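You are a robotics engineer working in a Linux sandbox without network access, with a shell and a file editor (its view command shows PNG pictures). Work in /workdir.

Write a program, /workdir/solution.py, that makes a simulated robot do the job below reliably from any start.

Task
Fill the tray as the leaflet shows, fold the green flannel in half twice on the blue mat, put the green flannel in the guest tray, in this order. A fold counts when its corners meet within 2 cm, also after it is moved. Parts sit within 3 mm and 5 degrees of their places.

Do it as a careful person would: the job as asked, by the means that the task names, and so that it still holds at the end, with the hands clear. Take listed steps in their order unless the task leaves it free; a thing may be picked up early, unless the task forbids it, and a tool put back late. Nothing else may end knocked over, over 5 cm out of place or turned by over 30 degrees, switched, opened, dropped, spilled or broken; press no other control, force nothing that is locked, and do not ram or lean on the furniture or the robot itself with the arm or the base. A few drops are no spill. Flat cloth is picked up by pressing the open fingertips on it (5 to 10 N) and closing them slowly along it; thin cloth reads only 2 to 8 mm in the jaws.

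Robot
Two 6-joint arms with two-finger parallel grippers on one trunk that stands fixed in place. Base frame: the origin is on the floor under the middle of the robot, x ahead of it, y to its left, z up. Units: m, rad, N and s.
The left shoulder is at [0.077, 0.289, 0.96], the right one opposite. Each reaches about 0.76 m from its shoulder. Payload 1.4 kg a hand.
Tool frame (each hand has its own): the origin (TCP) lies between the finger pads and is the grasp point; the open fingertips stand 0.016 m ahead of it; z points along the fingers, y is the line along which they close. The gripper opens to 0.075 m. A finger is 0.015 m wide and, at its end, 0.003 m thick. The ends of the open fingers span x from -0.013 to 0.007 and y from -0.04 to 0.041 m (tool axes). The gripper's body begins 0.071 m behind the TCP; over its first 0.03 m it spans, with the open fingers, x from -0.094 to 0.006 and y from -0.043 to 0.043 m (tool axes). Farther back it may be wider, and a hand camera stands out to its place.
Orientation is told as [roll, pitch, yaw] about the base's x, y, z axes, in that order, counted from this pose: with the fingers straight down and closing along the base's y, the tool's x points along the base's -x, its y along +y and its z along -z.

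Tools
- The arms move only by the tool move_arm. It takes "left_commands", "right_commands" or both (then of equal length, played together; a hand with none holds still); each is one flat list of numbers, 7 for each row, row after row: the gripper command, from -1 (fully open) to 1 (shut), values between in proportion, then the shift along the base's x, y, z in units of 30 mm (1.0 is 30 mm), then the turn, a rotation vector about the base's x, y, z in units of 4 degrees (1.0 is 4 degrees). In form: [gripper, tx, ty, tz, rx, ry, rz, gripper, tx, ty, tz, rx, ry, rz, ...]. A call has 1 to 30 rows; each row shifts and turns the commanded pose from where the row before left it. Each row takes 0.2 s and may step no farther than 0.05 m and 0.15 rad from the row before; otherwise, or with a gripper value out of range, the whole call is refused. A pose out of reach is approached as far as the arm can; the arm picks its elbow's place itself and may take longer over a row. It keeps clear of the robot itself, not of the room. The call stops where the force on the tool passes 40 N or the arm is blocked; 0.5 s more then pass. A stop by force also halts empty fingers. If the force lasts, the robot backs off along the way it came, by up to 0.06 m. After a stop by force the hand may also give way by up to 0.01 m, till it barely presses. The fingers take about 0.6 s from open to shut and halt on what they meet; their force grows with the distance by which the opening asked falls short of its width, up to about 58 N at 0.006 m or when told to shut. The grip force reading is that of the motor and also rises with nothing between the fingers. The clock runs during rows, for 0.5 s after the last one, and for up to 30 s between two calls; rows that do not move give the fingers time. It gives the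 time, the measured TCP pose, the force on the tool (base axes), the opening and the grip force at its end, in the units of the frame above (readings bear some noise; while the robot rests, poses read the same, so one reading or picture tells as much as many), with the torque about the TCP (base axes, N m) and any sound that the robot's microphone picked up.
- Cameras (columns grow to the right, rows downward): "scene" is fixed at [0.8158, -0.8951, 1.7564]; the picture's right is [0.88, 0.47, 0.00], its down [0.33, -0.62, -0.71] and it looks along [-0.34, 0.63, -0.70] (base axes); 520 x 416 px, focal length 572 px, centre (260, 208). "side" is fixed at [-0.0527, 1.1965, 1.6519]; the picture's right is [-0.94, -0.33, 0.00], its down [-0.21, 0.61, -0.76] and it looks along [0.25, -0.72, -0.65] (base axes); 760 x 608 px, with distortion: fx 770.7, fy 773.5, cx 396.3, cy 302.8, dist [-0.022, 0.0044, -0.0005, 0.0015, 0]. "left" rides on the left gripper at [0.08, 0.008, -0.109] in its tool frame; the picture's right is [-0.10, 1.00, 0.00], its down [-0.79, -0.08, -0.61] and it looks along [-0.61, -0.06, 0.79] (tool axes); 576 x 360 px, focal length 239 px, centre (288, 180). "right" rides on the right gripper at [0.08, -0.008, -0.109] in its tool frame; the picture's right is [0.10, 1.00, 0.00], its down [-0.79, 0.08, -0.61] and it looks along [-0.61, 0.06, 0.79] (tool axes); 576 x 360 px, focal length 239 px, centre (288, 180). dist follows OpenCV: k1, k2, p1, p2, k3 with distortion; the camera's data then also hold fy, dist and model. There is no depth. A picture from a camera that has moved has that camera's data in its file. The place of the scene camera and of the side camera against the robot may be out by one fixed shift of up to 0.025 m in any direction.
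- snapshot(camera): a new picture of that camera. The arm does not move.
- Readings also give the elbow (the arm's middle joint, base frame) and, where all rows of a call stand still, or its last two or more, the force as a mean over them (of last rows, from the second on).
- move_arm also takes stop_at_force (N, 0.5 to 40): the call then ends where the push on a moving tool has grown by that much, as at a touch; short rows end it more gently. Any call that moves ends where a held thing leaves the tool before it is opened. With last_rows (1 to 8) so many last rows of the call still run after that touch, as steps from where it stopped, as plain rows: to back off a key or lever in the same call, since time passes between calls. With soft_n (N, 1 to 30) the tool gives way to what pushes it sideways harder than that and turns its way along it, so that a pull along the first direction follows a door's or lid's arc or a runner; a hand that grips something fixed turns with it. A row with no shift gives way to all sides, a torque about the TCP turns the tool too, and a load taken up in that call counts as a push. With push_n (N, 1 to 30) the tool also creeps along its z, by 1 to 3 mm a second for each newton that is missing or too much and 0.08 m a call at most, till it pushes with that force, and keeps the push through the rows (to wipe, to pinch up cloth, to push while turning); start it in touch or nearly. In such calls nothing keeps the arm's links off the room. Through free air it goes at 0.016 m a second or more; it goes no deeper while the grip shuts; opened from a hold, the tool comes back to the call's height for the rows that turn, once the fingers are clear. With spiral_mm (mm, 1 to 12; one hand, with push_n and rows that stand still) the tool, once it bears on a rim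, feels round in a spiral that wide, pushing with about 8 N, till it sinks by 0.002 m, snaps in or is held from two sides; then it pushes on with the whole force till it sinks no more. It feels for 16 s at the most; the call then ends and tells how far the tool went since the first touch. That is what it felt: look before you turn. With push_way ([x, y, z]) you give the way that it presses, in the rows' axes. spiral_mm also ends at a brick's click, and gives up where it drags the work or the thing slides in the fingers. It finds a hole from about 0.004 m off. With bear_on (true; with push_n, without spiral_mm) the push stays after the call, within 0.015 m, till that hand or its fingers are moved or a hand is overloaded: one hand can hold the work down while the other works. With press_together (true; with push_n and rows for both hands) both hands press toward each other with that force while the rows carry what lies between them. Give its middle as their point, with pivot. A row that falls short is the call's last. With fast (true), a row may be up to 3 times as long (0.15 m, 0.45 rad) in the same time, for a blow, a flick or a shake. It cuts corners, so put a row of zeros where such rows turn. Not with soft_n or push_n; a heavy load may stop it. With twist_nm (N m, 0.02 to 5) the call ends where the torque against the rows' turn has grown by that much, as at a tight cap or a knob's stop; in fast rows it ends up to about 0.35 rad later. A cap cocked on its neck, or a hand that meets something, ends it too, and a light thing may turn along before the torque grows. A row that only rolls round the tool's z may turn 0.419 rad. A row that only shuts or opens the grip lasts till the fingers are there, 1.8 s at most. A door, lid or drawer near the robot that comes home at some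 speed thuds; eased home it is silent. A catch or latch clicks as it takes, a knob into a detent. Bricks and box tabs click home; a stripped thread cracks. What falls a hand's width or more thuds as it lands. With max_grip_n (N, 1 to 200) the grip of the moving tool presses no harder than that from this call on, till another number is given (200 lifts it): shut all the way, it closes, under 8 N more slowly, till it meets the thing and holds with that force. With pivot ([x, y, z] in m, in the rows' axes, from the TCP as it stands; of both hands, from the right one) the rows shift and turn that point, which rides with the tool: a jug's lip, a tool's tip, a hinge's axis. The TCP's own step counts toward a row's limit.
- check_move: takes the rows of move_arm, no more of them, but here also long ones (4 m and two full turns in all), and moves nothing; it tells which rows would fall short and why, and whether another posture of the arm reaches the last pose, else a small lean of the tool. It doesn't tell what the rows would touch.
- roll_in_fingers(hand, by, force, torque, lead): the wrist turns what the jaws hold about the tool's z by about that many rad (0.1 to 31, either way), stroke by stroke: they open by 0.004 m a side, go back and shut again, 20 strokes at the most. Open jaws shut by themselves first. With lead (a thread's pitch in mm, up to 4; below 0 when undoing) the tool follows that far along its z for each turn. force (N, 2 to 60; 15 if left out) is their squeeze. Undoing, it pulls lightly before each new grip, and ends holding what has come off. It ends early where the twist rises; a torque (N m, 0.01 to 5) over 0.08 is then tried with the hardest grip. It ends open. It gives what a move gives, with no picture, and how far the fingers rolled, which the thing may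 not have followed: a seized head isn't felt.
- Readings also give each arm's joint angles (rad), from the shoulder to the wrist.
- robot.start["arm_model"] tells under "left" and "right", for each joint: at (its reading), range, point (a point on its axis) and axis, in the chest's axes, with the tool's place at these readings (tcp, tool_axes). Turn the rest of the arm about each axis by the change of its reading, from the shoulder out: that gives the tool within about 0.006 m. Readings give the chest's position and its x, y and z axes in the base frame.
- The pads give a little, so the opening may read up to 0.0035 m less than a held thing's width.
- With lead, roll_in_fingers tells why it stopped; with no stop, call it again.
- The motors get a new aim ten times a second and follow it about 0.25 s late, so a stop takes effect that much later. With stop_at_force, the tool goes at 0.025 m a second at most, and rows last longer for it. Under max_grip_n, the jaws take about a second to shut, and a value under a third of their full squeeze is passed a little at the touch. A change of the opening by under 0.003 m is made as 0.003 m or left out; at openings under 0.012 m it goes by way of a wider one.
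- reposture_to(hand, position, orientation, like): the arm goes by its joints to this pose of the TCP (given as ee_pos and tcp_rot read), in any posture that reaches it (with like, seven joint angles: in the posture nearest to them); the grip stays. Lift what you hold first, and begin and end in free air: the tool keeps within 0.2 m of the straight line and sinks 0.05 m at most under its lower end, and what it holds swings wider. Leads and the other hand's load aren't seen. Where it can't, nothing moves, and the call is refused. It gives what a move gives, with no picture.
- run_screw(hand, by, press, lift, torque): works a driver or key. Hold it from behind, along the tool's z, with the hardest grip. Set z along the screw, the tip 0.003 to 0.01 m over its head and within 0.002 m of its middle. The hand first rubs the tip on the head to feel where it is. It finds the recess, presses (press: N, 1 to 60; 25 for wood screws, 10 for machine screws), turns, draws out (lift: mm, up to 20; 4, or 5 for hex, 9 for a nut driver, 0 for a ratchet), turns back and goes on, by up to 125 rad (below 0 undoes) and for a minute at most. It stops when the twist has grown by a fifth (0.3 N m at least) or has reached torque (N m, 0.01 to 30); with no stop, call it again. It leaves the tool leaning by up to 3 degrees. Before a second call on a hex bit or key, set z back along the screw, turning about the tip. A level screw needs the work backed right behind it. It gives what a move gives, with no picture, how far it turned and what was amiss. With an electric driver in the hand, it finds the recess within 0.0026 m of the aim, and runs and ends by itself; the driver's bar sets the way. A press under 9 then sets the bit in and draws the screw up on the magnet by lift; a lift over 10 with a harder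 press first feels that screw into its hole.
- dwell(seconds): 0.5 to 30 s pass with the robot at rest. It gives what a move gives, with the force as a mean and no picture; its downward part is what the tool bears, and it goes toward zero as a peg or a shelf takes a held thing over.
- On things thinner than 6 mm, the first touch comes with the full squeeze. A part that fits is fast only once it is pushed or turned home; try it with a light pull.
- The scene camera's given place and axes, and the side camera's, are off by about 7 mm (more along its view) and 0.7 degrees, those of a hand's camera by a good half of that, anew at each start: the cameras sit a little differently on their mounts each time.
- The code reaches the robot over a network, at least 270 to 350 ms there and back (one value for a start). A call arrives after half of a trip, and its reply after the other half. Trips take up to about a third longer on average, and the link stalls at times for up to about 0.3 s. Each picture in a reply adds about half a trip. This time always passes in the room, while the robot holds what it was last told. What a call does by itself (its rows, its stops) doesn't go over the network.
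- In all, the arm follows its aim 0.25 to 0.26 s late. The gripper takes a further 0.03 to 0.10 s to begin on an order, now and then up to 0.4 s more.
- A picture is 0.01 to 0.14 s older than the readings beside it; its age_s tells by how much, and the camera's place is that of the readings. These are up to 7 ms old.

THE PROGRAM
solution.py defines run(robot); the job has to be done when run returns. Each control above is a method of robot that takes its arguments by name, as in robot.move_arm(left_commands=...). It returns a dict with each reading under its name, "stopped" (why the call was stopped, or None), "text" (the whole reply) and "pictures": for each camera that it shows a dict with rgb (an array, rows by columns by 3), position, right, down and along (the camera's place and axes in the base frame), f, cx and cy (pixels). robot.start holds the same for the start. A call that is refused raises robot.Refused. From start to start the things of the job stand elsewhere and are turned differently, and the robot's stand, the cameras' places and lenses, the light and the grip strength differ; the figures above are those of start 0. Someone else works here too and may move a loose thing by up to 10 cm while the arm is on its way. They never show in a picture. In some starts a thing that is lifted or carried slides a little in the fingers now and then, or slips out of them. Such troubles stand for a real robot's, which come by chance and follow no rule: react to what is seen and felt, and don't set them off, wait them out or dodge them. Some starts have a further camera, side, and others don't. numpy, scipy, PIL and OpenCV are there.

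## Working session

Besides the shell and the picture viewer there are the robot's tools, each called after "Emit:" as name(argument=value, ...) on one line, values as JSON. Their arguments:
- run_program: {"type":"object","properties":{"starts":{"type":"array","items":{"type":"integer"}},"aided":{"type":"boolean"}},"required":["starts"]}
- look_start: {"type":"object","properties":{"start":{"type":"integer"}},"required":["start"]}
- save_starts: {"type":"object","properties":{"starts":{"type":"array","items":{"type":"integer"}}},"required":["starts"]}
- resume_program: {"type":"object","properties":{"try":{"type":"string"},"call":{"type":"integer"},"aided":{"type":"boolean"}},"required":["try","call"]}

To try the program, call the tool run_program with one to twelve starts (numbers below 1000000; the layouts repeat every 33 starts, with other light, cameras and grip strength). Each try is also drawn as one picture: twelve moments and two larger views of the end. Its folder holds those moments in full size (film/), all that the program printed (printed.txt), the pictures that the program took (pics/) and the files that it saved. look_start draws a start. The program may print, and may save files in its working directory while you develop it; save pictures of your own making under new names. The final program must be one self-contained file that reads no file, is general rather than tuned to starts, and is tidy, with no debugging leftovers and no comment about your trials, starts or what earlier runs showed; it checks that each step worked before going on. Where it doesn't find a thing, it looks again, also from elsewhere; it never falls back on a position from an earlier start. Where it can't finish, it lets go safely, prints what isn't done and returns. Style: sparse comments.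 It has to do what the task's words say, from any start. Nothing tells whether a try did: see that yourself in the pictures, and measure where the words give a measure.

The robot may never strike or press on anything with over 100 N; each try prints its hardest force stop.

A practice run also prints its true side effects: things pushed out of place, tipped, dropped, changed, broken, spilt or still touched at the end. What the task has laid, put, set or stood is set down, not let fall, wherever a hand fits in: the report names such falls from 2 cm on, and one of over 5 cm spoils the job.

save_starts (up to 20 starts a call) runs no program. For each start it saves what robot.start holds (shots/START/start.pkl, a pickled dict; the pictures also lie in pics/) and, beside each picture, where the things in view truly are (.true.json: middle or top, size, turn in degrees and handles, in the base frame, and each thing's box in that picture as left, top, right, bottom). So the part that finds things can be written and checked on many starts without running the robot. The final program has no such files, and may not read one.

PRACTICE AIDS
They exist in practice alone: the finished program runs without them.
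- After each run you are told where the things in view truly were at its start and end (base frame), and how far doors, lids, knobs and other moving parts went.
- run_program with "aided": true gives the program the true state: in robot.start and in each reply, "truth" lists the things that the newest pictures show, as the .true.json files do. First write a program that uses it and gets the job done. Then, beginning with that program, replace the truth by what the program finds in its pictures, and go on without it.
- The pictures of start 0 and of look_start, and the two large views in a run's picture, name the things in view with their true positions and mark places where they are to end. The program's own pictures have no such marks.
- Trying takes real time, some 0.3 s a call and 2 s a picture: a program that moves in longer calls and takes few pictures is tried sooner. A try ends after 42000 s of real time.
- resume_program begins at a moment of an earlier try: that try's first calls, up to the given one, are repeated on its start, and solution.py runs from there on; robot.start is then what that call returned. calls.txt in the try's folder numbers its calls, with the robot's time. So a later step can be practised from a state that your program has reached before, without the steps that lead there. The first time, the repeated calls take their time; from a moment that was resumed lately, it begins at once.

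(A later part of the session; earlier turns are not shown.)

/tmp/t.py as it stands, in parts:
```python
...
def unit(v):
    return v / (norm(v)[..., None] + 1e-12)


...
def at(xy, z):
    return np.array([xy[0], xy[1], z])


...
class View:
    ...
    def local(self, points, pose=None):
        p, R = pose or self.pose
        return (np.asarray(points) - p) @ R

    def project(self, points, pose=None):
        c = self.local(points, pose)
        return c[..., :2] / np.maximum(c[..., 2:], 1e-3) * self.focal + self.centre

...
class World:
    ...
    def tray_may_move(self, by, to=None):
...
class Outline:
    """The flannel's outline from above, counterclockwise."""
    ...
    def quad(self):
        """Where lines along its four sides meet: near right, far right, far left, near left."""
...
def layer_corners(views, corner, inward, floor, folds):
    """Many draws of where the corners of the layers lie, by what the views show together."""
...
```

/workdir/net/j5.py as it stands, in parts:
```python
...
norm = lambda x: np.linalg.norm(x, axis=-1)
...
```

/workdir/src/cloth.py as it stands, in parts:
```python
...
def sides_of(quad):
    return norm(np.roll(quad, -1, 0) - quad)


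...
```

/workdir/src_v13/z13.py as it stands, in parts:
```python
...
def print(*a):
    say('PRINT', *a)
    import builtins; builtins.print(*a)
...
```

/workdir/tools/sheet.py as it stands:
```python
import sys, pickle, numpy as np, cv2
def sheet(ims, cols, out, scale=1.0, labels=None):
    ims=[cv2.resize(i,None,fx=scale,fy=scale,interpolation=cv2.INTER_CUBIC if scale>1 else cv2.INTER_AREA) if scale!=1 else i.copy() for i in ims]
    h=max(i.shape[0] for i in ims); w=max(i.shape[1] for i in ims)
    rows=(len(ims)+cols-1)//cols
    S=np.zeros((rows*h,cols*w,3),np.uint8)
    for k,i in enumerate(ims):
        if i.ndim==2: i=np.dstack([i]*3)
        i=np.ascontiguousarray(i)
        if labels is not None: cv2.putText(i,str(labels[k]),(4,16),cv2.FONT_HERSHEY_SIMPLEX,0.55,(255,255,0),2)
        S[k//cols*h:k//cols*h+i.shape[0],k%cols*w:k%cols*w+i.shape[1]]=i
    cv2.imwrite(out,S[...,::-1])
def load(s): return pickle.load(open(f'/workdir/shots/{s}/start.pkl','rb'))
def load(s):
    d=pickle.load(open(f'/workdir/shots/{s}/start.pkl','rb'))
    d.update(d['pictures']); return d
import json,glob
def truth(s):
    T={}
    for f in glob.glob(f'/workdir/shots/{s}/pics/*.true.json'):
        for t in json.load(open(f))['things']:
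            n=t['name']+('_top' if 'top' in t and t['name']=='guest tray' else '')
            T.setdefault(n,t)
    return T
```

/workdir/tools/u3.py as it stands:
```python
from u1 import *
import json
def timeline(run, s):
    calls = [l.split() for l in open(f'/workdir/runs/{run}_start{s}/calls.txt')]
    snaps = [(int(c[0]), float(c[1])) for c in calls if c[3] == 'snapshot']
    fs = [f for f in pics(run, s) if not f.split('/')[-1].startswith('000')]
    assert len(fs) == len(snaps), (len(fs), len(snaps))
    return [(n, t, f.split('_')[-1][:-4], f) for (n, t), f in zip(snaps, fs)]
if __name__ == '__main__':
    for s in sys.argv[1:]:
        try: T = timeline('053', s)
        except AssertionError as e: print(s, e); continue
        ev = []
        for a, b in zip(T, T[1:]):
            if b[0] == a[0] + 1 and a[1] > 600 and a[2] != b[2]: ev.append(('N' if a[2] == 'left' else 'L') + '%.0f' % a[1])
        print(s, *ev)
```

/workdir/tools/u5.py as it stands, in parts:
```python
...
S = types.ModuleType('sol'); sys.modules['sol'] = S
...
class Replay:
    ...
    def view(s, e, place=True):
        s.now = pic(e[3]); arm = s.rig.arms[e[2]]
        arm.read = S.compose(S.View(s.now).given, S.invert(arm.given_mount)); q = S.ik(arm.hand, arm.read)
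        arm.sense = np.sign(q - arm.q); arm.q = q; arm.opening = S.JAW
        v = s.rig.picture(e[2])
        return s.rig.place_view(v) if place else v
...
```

```bash
cd /workdir/tools; cat ../net/j6.py ../net/j5.py | cut -c1-260; cat > w17.py <<'E'
from u5 import *
from sheet import sheet
out = {}; ims, labs = [], []
for st in sys.argv[2:]:
    R = Replay('058', st); rig = R.rig; rig.world.tray_may_move(0.003)
    V = [R.view(e) for e in R.T[-14:]]
    for tag, near, top, floor in (('mat', V[-11:-7], V[-13:-11], .74), ('bay', V[-4:], V[-6:-4], .748)):
        try: quad = np.roll(S.Outline(rig.world, top, floor - .74 + .014).quad(), tag == 'bay', 0)
        except Exception as e: print(st, tag, e); continue
        inward = S.unit(quad[2] - quad[0])
        draws = S.layer_corners(near, quad[0], inward, floor, 2); X = draws[..., :2]; gaps = S.norm(X[:, :, None] - X[:, None]).max((1, 2)) * 1e3
        M = draws.mean(0); o = S.at(quad[0], floor)
        print(st, tag, ''.join(v.hand[0] for v in near), 'est %.1f P20 %.2f' % (np.median(gaps), (gaps < 20).mean()), (S.sides_of(quad) * 1e3).round(), ((M - o) * 1e3).round().astype(int).tolist(), 'sd', (S.norm(X.std(0)) * 1e3).round(1), 'd', (S.norm(np.diff(M, axis=0)) * 1e3).round(1), flush=True)
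        out[st, tag] = dict(views=[dict(rgb=v.rgb, mask=v.free, pose=v.pose, focal=v.focal, centre=v.centre) for v in near], quad=quad, draws=draws)
        if st in ('238', '241'):
            for v in top[:1] + near:
                big = v is top[0]; P = S.at(quad.mean(0) if big else quad[0] + .02 * inward, floor + .012); uv = v.project(P[None])[0]; w = (.11 if big else .065) * 239 / v.local(P[None])[0, 2]; K = 360 / (2 * w)
                ims.append(cv2.warpAffine(np.ascontiguousarray(v.rgb), np.array([[K, 0, -K * (uv[0] - w)], [0, K, -K * (uv[1] - w)]]), (360, 360), flags=cv2.INTER_CUBIC)[::-1, ::-1].copy()); labs.append(st + tag)
pickle.dump(out, open(f'/workdir/net/ends_058{sys.argv[1]}.pkl', 'wb'))
if ims: sheet(ims, 5, '/workdir/v/a.png', 1, labs)
E
(python w17.py a 238 241 235 239 244 > /tmp/a.txt & python w17.py b 247 250 253 256 259 262 > /tmp/b.txt; wait); cat /tmp/a.txt /tmp/b.txt
```

```text
from j5 import *
for names in (('k2_051','k_052','p_053'), ('h1_051','h1_052','h1_053'), ('a_051','a_052','a_053'), ('k_053','k2_053')):
    R = load(*names); T = []
    for r in R:
        D = draws(r); g = gaps(D); M = D.mean(0); t = gaps(r['C'])
        E = M[:, :2] - r['C'][:, :2]; E = E - np.median(E, 0)
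        T.append((t * 1e3, (g < .02).mean(), np.median(g) * 1e3, norm(M[1] - M[0]) * 1e3, norm(M[2] - M[0]) * 1e3, norm(M[2] - M[1]) * 1e3, M[0, 2] * 1e3, r['sides'].min(), norm(E).max() * 1e3, r['kind'] == 'bay', norm(M[3] - M[2]) * 1e3))
    t, p, med, d01, d02, d12, z0, s, e, bay, d23 = np.array(T).T; bay = bay > 0
    keys = np.array([r['key'] for r in R]); base = p > np.where(bay, .9, .8)
    print(names)
    for name, rule in dict(none=base, now=base & (d01 > 3) & (z0 < 5.3) & (s > 144), d4=base & (d01 > 4) & (z0 < 5.3) & (s > 144), d02=base & (d01 > 3) & (d02 > 10) & (z0 < 5.3) & (s > 144),
                           d02b=base & (d01 > 3) & (d02 > 10.5) & (z0 < 5.3) & (s > 144), d02c=base & (d01 > 3) & (d02 > 11) & (z0 < 5.3) & (s > 144), both=base & (d01 > 4) & (d02 > 10) & (z0 < 5.3) & (s > 144),
                           s153=base & (d01 > 3) & (d02 > 10) & (z0 < 5.3) & (s > np.where(bay, 153, 144))).items():
        print('  %-5s' % name, 'bay ok %d bad %d hidden %d | mat ok %d bad %d hidden %d' % tuple(x.sum() for k in (bay, ~bay) for x in (rule & k & (t < 20), rule & k & (t >= 20), rule & k & (e > 8))), keys[rule & (t >= 20)].tolist(), keys[rule & bay & (e > 8) 
    del R
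import pickle, numpy as np, sys
from scipy.special import softmax
norm = lambda x: np.linalg.norm(x, axis=-1)
def load(*names): return [r for f in names for r in pickle.load(open(f'/workdir/net/vol_{f}.pkl','rb'))]
H = np.arange(0.002, 0.064, 0.003)
usual, spread = np.array([0.004, 0.009, 0.022, 0.03]), np.array([0.004, 0.008, 0.016, 0.016])
def draws(r, ex=0.6, n=1500):
    ch = softmax(ex * r['total'].astype(float) - 0.5 * np.minimum(((H[:, None] - usual) / spread) ** 2, 12), axis=(0, 1))
    pts = np.stack(np.broadcast_arrays(r['spots'][:, :1], r['spots'][:, 1:], H), -1).reshape(-1, 3)
    d = np.random.default_rng(0)
    return np.stack([d.choice(pts, n, p=p) for p in ch.reshape(-1, 4).T], 1)
def gaps(X): return norm(X[..., :, None, :2] - X[..., None, :, :2]).max((-1, -2))
if __name__ == '__main__':
    R = load('k2_051','k_052','p_053')
    for r in R:
        D = draws(r); g = gaps(D); M = D.mean(0); t = gaps(r['C'])
        r.update(t=t, p=(g < .02).mean(), med=np.median(g), d=norm(M[1] - M[0]), M=M, p3=(gaps(draws(r, .3)) < .02).mean(), p2=(gaps(draws(r, .2)) < .02).mean())
    for r in sorted(R, key=lambda r: r['t']):
        if r['p'] > .6:
            A = np.array([r['inward'], [-r['inward'][1], r['inward'][0]]]); o = r['M'][:2, :2].mean(0)
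            f = lambda X: ' '.join('%3.0f,%3.0f,%2.0f' % (*(A @ (x[:2] - o) * 1e3), x[2] * 1e3) for x in X)
            print('%-11s %-4s t%4.1f m%4.1f p%.2f %.2f %.2f d%4.1f s%3.0f | %s | %s' % (r['key'], r['kind'][:4], r['t'] * 1e3, r['med'] * 1e3, r['p'], r['p3'], r['p2'], r['d'] * 1e3, r['sides'].min(), f(r['M']), f(r['C'])))
    print(len(R), sum(r['t'] < .02 for r in R))
238 mat rrrr est 17.6 P20 0.90 [153. 164. 155. 147.] [[-3, 18, 3], [7, 4, 6], [7, 4, 8], [6, 14, 19]] sd [1.8 2.  5.6 1.8] d [17.2  2.1 15.2]
238 bay llll est 15.4 P20 0.99 [153. 160. 155. 162.] [[16, 2, 4], [12, -2, 5], [6, -9, 7], [18, -5, 15]] sd [2.2 7.7 3.6 1.8] d [ 5.7  8.9 14.7]
241 mat rrrr est 13.4 P20 1.00 [159. 161. 156. 165.] [[4, 5, 5], [1, 3, 6], [5, 6, 15], [6, 15, 22]] sd [3.6 1.7 1.8 1.6] d [ 3.5 11.1 10.8]
241 bay llll est 14.8 P20 1.00 [162. 159. 159. 162.] [[11, 5, 4], [-2, 0, 7], [3, -6, 15], [11, -4, 22]] sd [1.9 1.6 2.  1.9] d [13.8 11.2 10.9]
235 mat rrrr est 12.1 P20 1.00 [157. 163. 160. 167.] [[2, 8, 3], [4, 8, 8], [-1, 5, 15], [2, 16, 23]] sd [1.9 3.6 1.8 1.7] d [ 4.7  9.3 13.6]
235 bay llll est 13.6 P20 1.00 [156. 162. 162. 165.] [[13, 4, 4], [10, 2, 7], [3, -1, 13], [17, 0, 21]] sd [1.8 3.2 1.9 1.9] d [ 5.2  8.6 15.9]
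239 mat the folded flannel has no four sides
239 bay llll est 13.5 P20 1.00 [160. 158. 160. 164.] [[15, 3, 4], [5, 0, 7], [3, -3, 15], [13, -5, 22]] sd [1.8 1.9 1.8 1.8] d [11.7  7.7 12.3]
244 mat rrrr est 11.7 P20 1.00 [156. 153. 159. 159.] [[3, -2, 3], [4, -2, 8], [1, 4, 33], [10, 7, 39]] sd [1.8 1.9 1.9 1.9] d [ 5.4 25.3 10.8]
244 bay llll est 13.8 P20 1.00 [158. 154. 161. 162.] [[5, -6, 4], [2, -2, 11], [12, 2, 16], [15, 1, 27]] sd [2.5 1.8 2.  1.9] d [ 7.9 11.9 11.4]
247 mat llll est 76.5 P20 0.01 [146. 146. 179. 206.] [[19, 31, 45], [14, 21, 29], [5, 18, 41], [36, 34, 52]] sd [31.6 31.2 49.1 19. ] d [19.4 15.1 37. ]
247 bay llll est 16.2 P20 0.99 [165. 159. 162. 161.] [[14, 3, 4], [1, -6, 9], [6, -8, 18], [9, -10, 24]] sd [2.  2.  3.  1.9] d [16.8 10.4  7.2]
250 mat rrrr est 16.8 P20 0.98 [173. 158. 164. 165.] [[5, 18, 3], [9, 3, 11], [11, 4, 11], [16, 12, 19]] sd [1.8 3.3 4.2 1.9] d [17.1  1.4 13.4]
250 bay llll est 15.7 P20 0.99 [168. 161. 161. 166.] [[16, 3, 4], [4, -3, 10], [4, -4, 11], [11, -11, 19]] sd [1.9 2.3 3.7 2. ] d [14.8  1.5 13.1]
253 mat rrrr est 12.9 P20 1.00 [163. 158. 159. 169.] [[5, 12, 3], [0, 11, 8], [7, 5, 19], [8, 18, 24]] sd [2.6 1.8 1.8 1.7] d [ 7.5 14.2 13.6]
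253 bay llll est 16.8 P20 0.97 [157. 158. 164. 165.] [[12, -2, 3], [8, -2, 8], [4, -7, 17], [21, -4, 24]] sd [2.2 2.3 2.  1.9] d [ 5.8 10.9 17.9]
256 mat rrrr est 17.0 P20 0.98 [156. 161. 160. 157.] [[5, 5, 3], [6, 1, 8], [13, 7, 19], [0, 16, 19]] sd [2.  1.7 3.5 1.8] d [ 5.9 14.6 16.4]
256 bay llll est 18.1 P20 0.89 [154. 161. 159. 162.] [[10, 0, 4], [2, -7, 10], [7, -6, 17], [18, 0, 23]] sd [1.7 1.9 2.2 1.9] d [12.2  8.8 14.3]
259 mat rrrr est 17.5 P20 0.85 [165. 162. 154. 170.] [[9, 14, 4], [14, 9, 9], [0, 4, 21], [7, 19, 41]] sd [2.6 4.3 1.7 2.1] d [ 8.  18.9 25.7]
259 bay llll est 14.2 P20 0.99 [155. 161. 159. 161.] [[8, -1, 7], [7, 0, 10], [6, 1, 13], [19, 0, 26]] sd [4.4 4.4 2.7 1.9] d [ 3.8  3.5 18.4]
262 mat the folded flannel has no four sides
262 bay llll est 16.8 P20 0.96 [163. 161. 164. 158.] [[2, -10, 5], [3, -6, 11], [4, 1, 14], [17, -5, 22]] sd [1.9 5.1 1.7 1.9] d [ 7.5  7.1 17. ]
```

View /workdir/v/a.png

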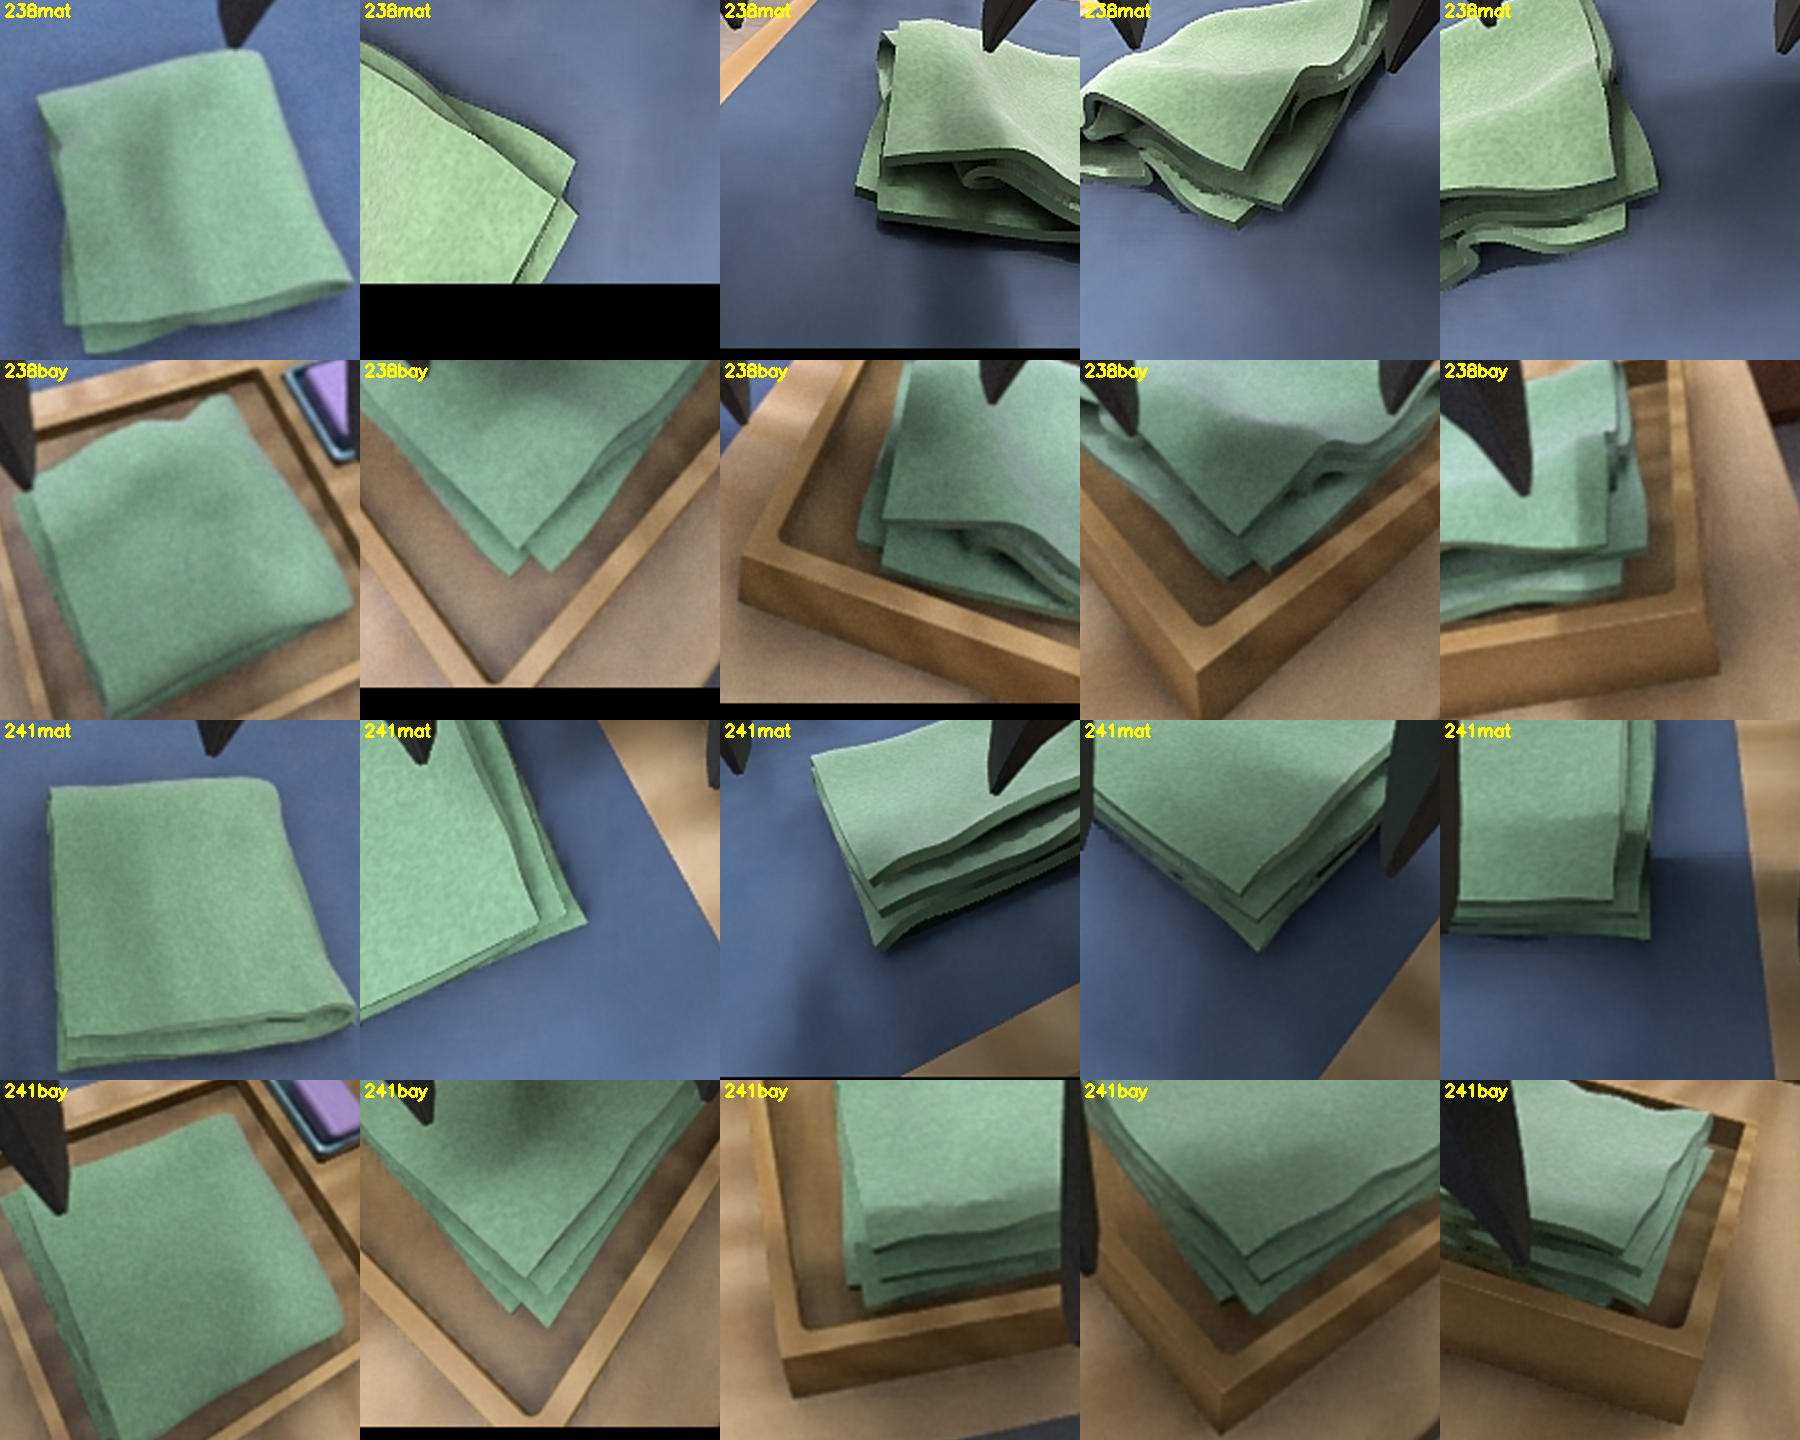

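```bash
cd /workdir && ls src && wc -l src/*.py && cat src/main.py && cat fin.sh
```

```text
cam.py
cloth.py
dev.py
e1.py
fill.py
judge.py
kin.py
main.py
outline.py
p1.py
p2.py
parts.py
plan.py
q0.py
q1.py
q2.py
q3.py
rig.py
setup.py
weights.py
world.py
x1.py
x2.py
x3.py
x3b.py
x4.py
x5.py
x6.py
x7.py
x_base.py
y0.py
y1.py
y2.py
y3.py
z0.py
z1.py
z10.py
z11.py
z12.py
z13.py
z2.py
z3.py
z4.py
z5.py
z6.py
z7.py
z8.py
z9.py
   127 src/cam.py
   668 src/cloth.py
    58 src/dev.py
    13 src/e1.py
   417 src/fill.py
    70 src/judge.py
   246 src/kin.py
    54 src/main.py
   148 src/outline.py
    38 src/p1.py
    32 src/p2.py
   376 src/parts.py
   190 src/plan.py
    25 src/q0.py
     5 src/q1.py
    20 src/q2.py
    13 src/q3.py
   387 src/rig.py
    29 src/setup.py
   368 src/weights.py
   278 src/world.py
    16 src/x1.py
    40 src/x2.py
   180 src/x3.py
    18 src/x3b.py
    42 src/x4.py
    25 src/x5.py
    21 src/x6.py
    24 src/x7.py
    45 src/x_base.py
    62 src/y0.py
    43 src/y1.py
    23 src/y2.py
    34 src/y3.py
    35 src/z0.py
    42 src/z1.py
   154 src/z10.py
    49 src/z11.py
    61 src/z12.py
    43 src/z13.py
    20 src/z2.py
    25 src/z3.py
    40 src/z4.py
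    45 src/z5.py
   147 src/z6.py
    24 src/z7.py
    61 src/z8.py
    65 src/z9.py
  4946 total


# ---------------------------------------------------------------- the job

def clear_hands(rig):
    """Set down what is still held, and take the hands out of the way."""
    for arm in rig.arms.values():
        with contextlib.suppress(Trouble):
            if arm.grip > 0.99:
                tip = tip_of(arm.pose)
                rig.line(arm, shifted(arm.pose, (floor_at(tip[:2], rig.world.tray) + 0.02 - tip[2]) * UP), pace=0.01, stop_at_force=12)
                rig.jaws(arm, min(arm.opening + 0.02, JAW), 3)
        arm.load = np.zeros((0, 4))
        with contextlib.suppress(Trouble):
            rig.park(arm)


def fill_tray(rig):
    """Gives the names of the parts that were not seen to sit in their places, and whether all are in the tray at least."""
    filler = Filler(rig)
    for _ in range(3):
        try:
            filler.fill()
            return [part.name for part in filler.parts if not part.seated], True
        except Exception as trouble:
            print(f'Tray: {trouble}.')
            note('trouble', filler, filler.parts[0], trouble)
            clear_hands(rig)
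    return [part.name for part in filler.parts if not part.seated], False


def do_job(rig, undone):
    get_bearings(rig)
    amiss, filled = fill_tray(rig)
    undone[:1] = [f'the {name} is not in its place' for name in amiss]
    if not filled:
        return
    rig.lowest, rig.heap = TABLE, 0.0
    rig.send({hand: [arm.aim] for hand, arm in rig.arms.items()}, max_grip_n=200)
    flannel = Flannel(rig)
    if flannel.fold_and_stow():
        undone[-2:] = ["the flannel's corners may be over 2 cm apart"] * int(min(flannel.chances.values()) < 0.6)


def run(robot):
    rig = Rig(robot)
    undone = ['the tray is not filled', 'the flannel is not folded', 'the flannel is not in the tray']
    try:
        do_job(rig, undone)
    except Exception as trouble:
        print(f'Stopped: {trouble}.')
    if rig.world:
        clear_hands(rig)
    print('Not done: ' + '; '.join(undone) + '.' if undone else 'Done.')
#!/bin/bash
# the final build: no hooks, no note() lines
cd /workdir; for n in kin cam world rig setup parts plan fill outline judge cloth main weights; do grep -v -E '^\s*note\(' src/$n.py; done > ${1:-solution.py}; python3 -m py_compile ${1:-solution.py} && wc -l ${1:-solution.py}
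```

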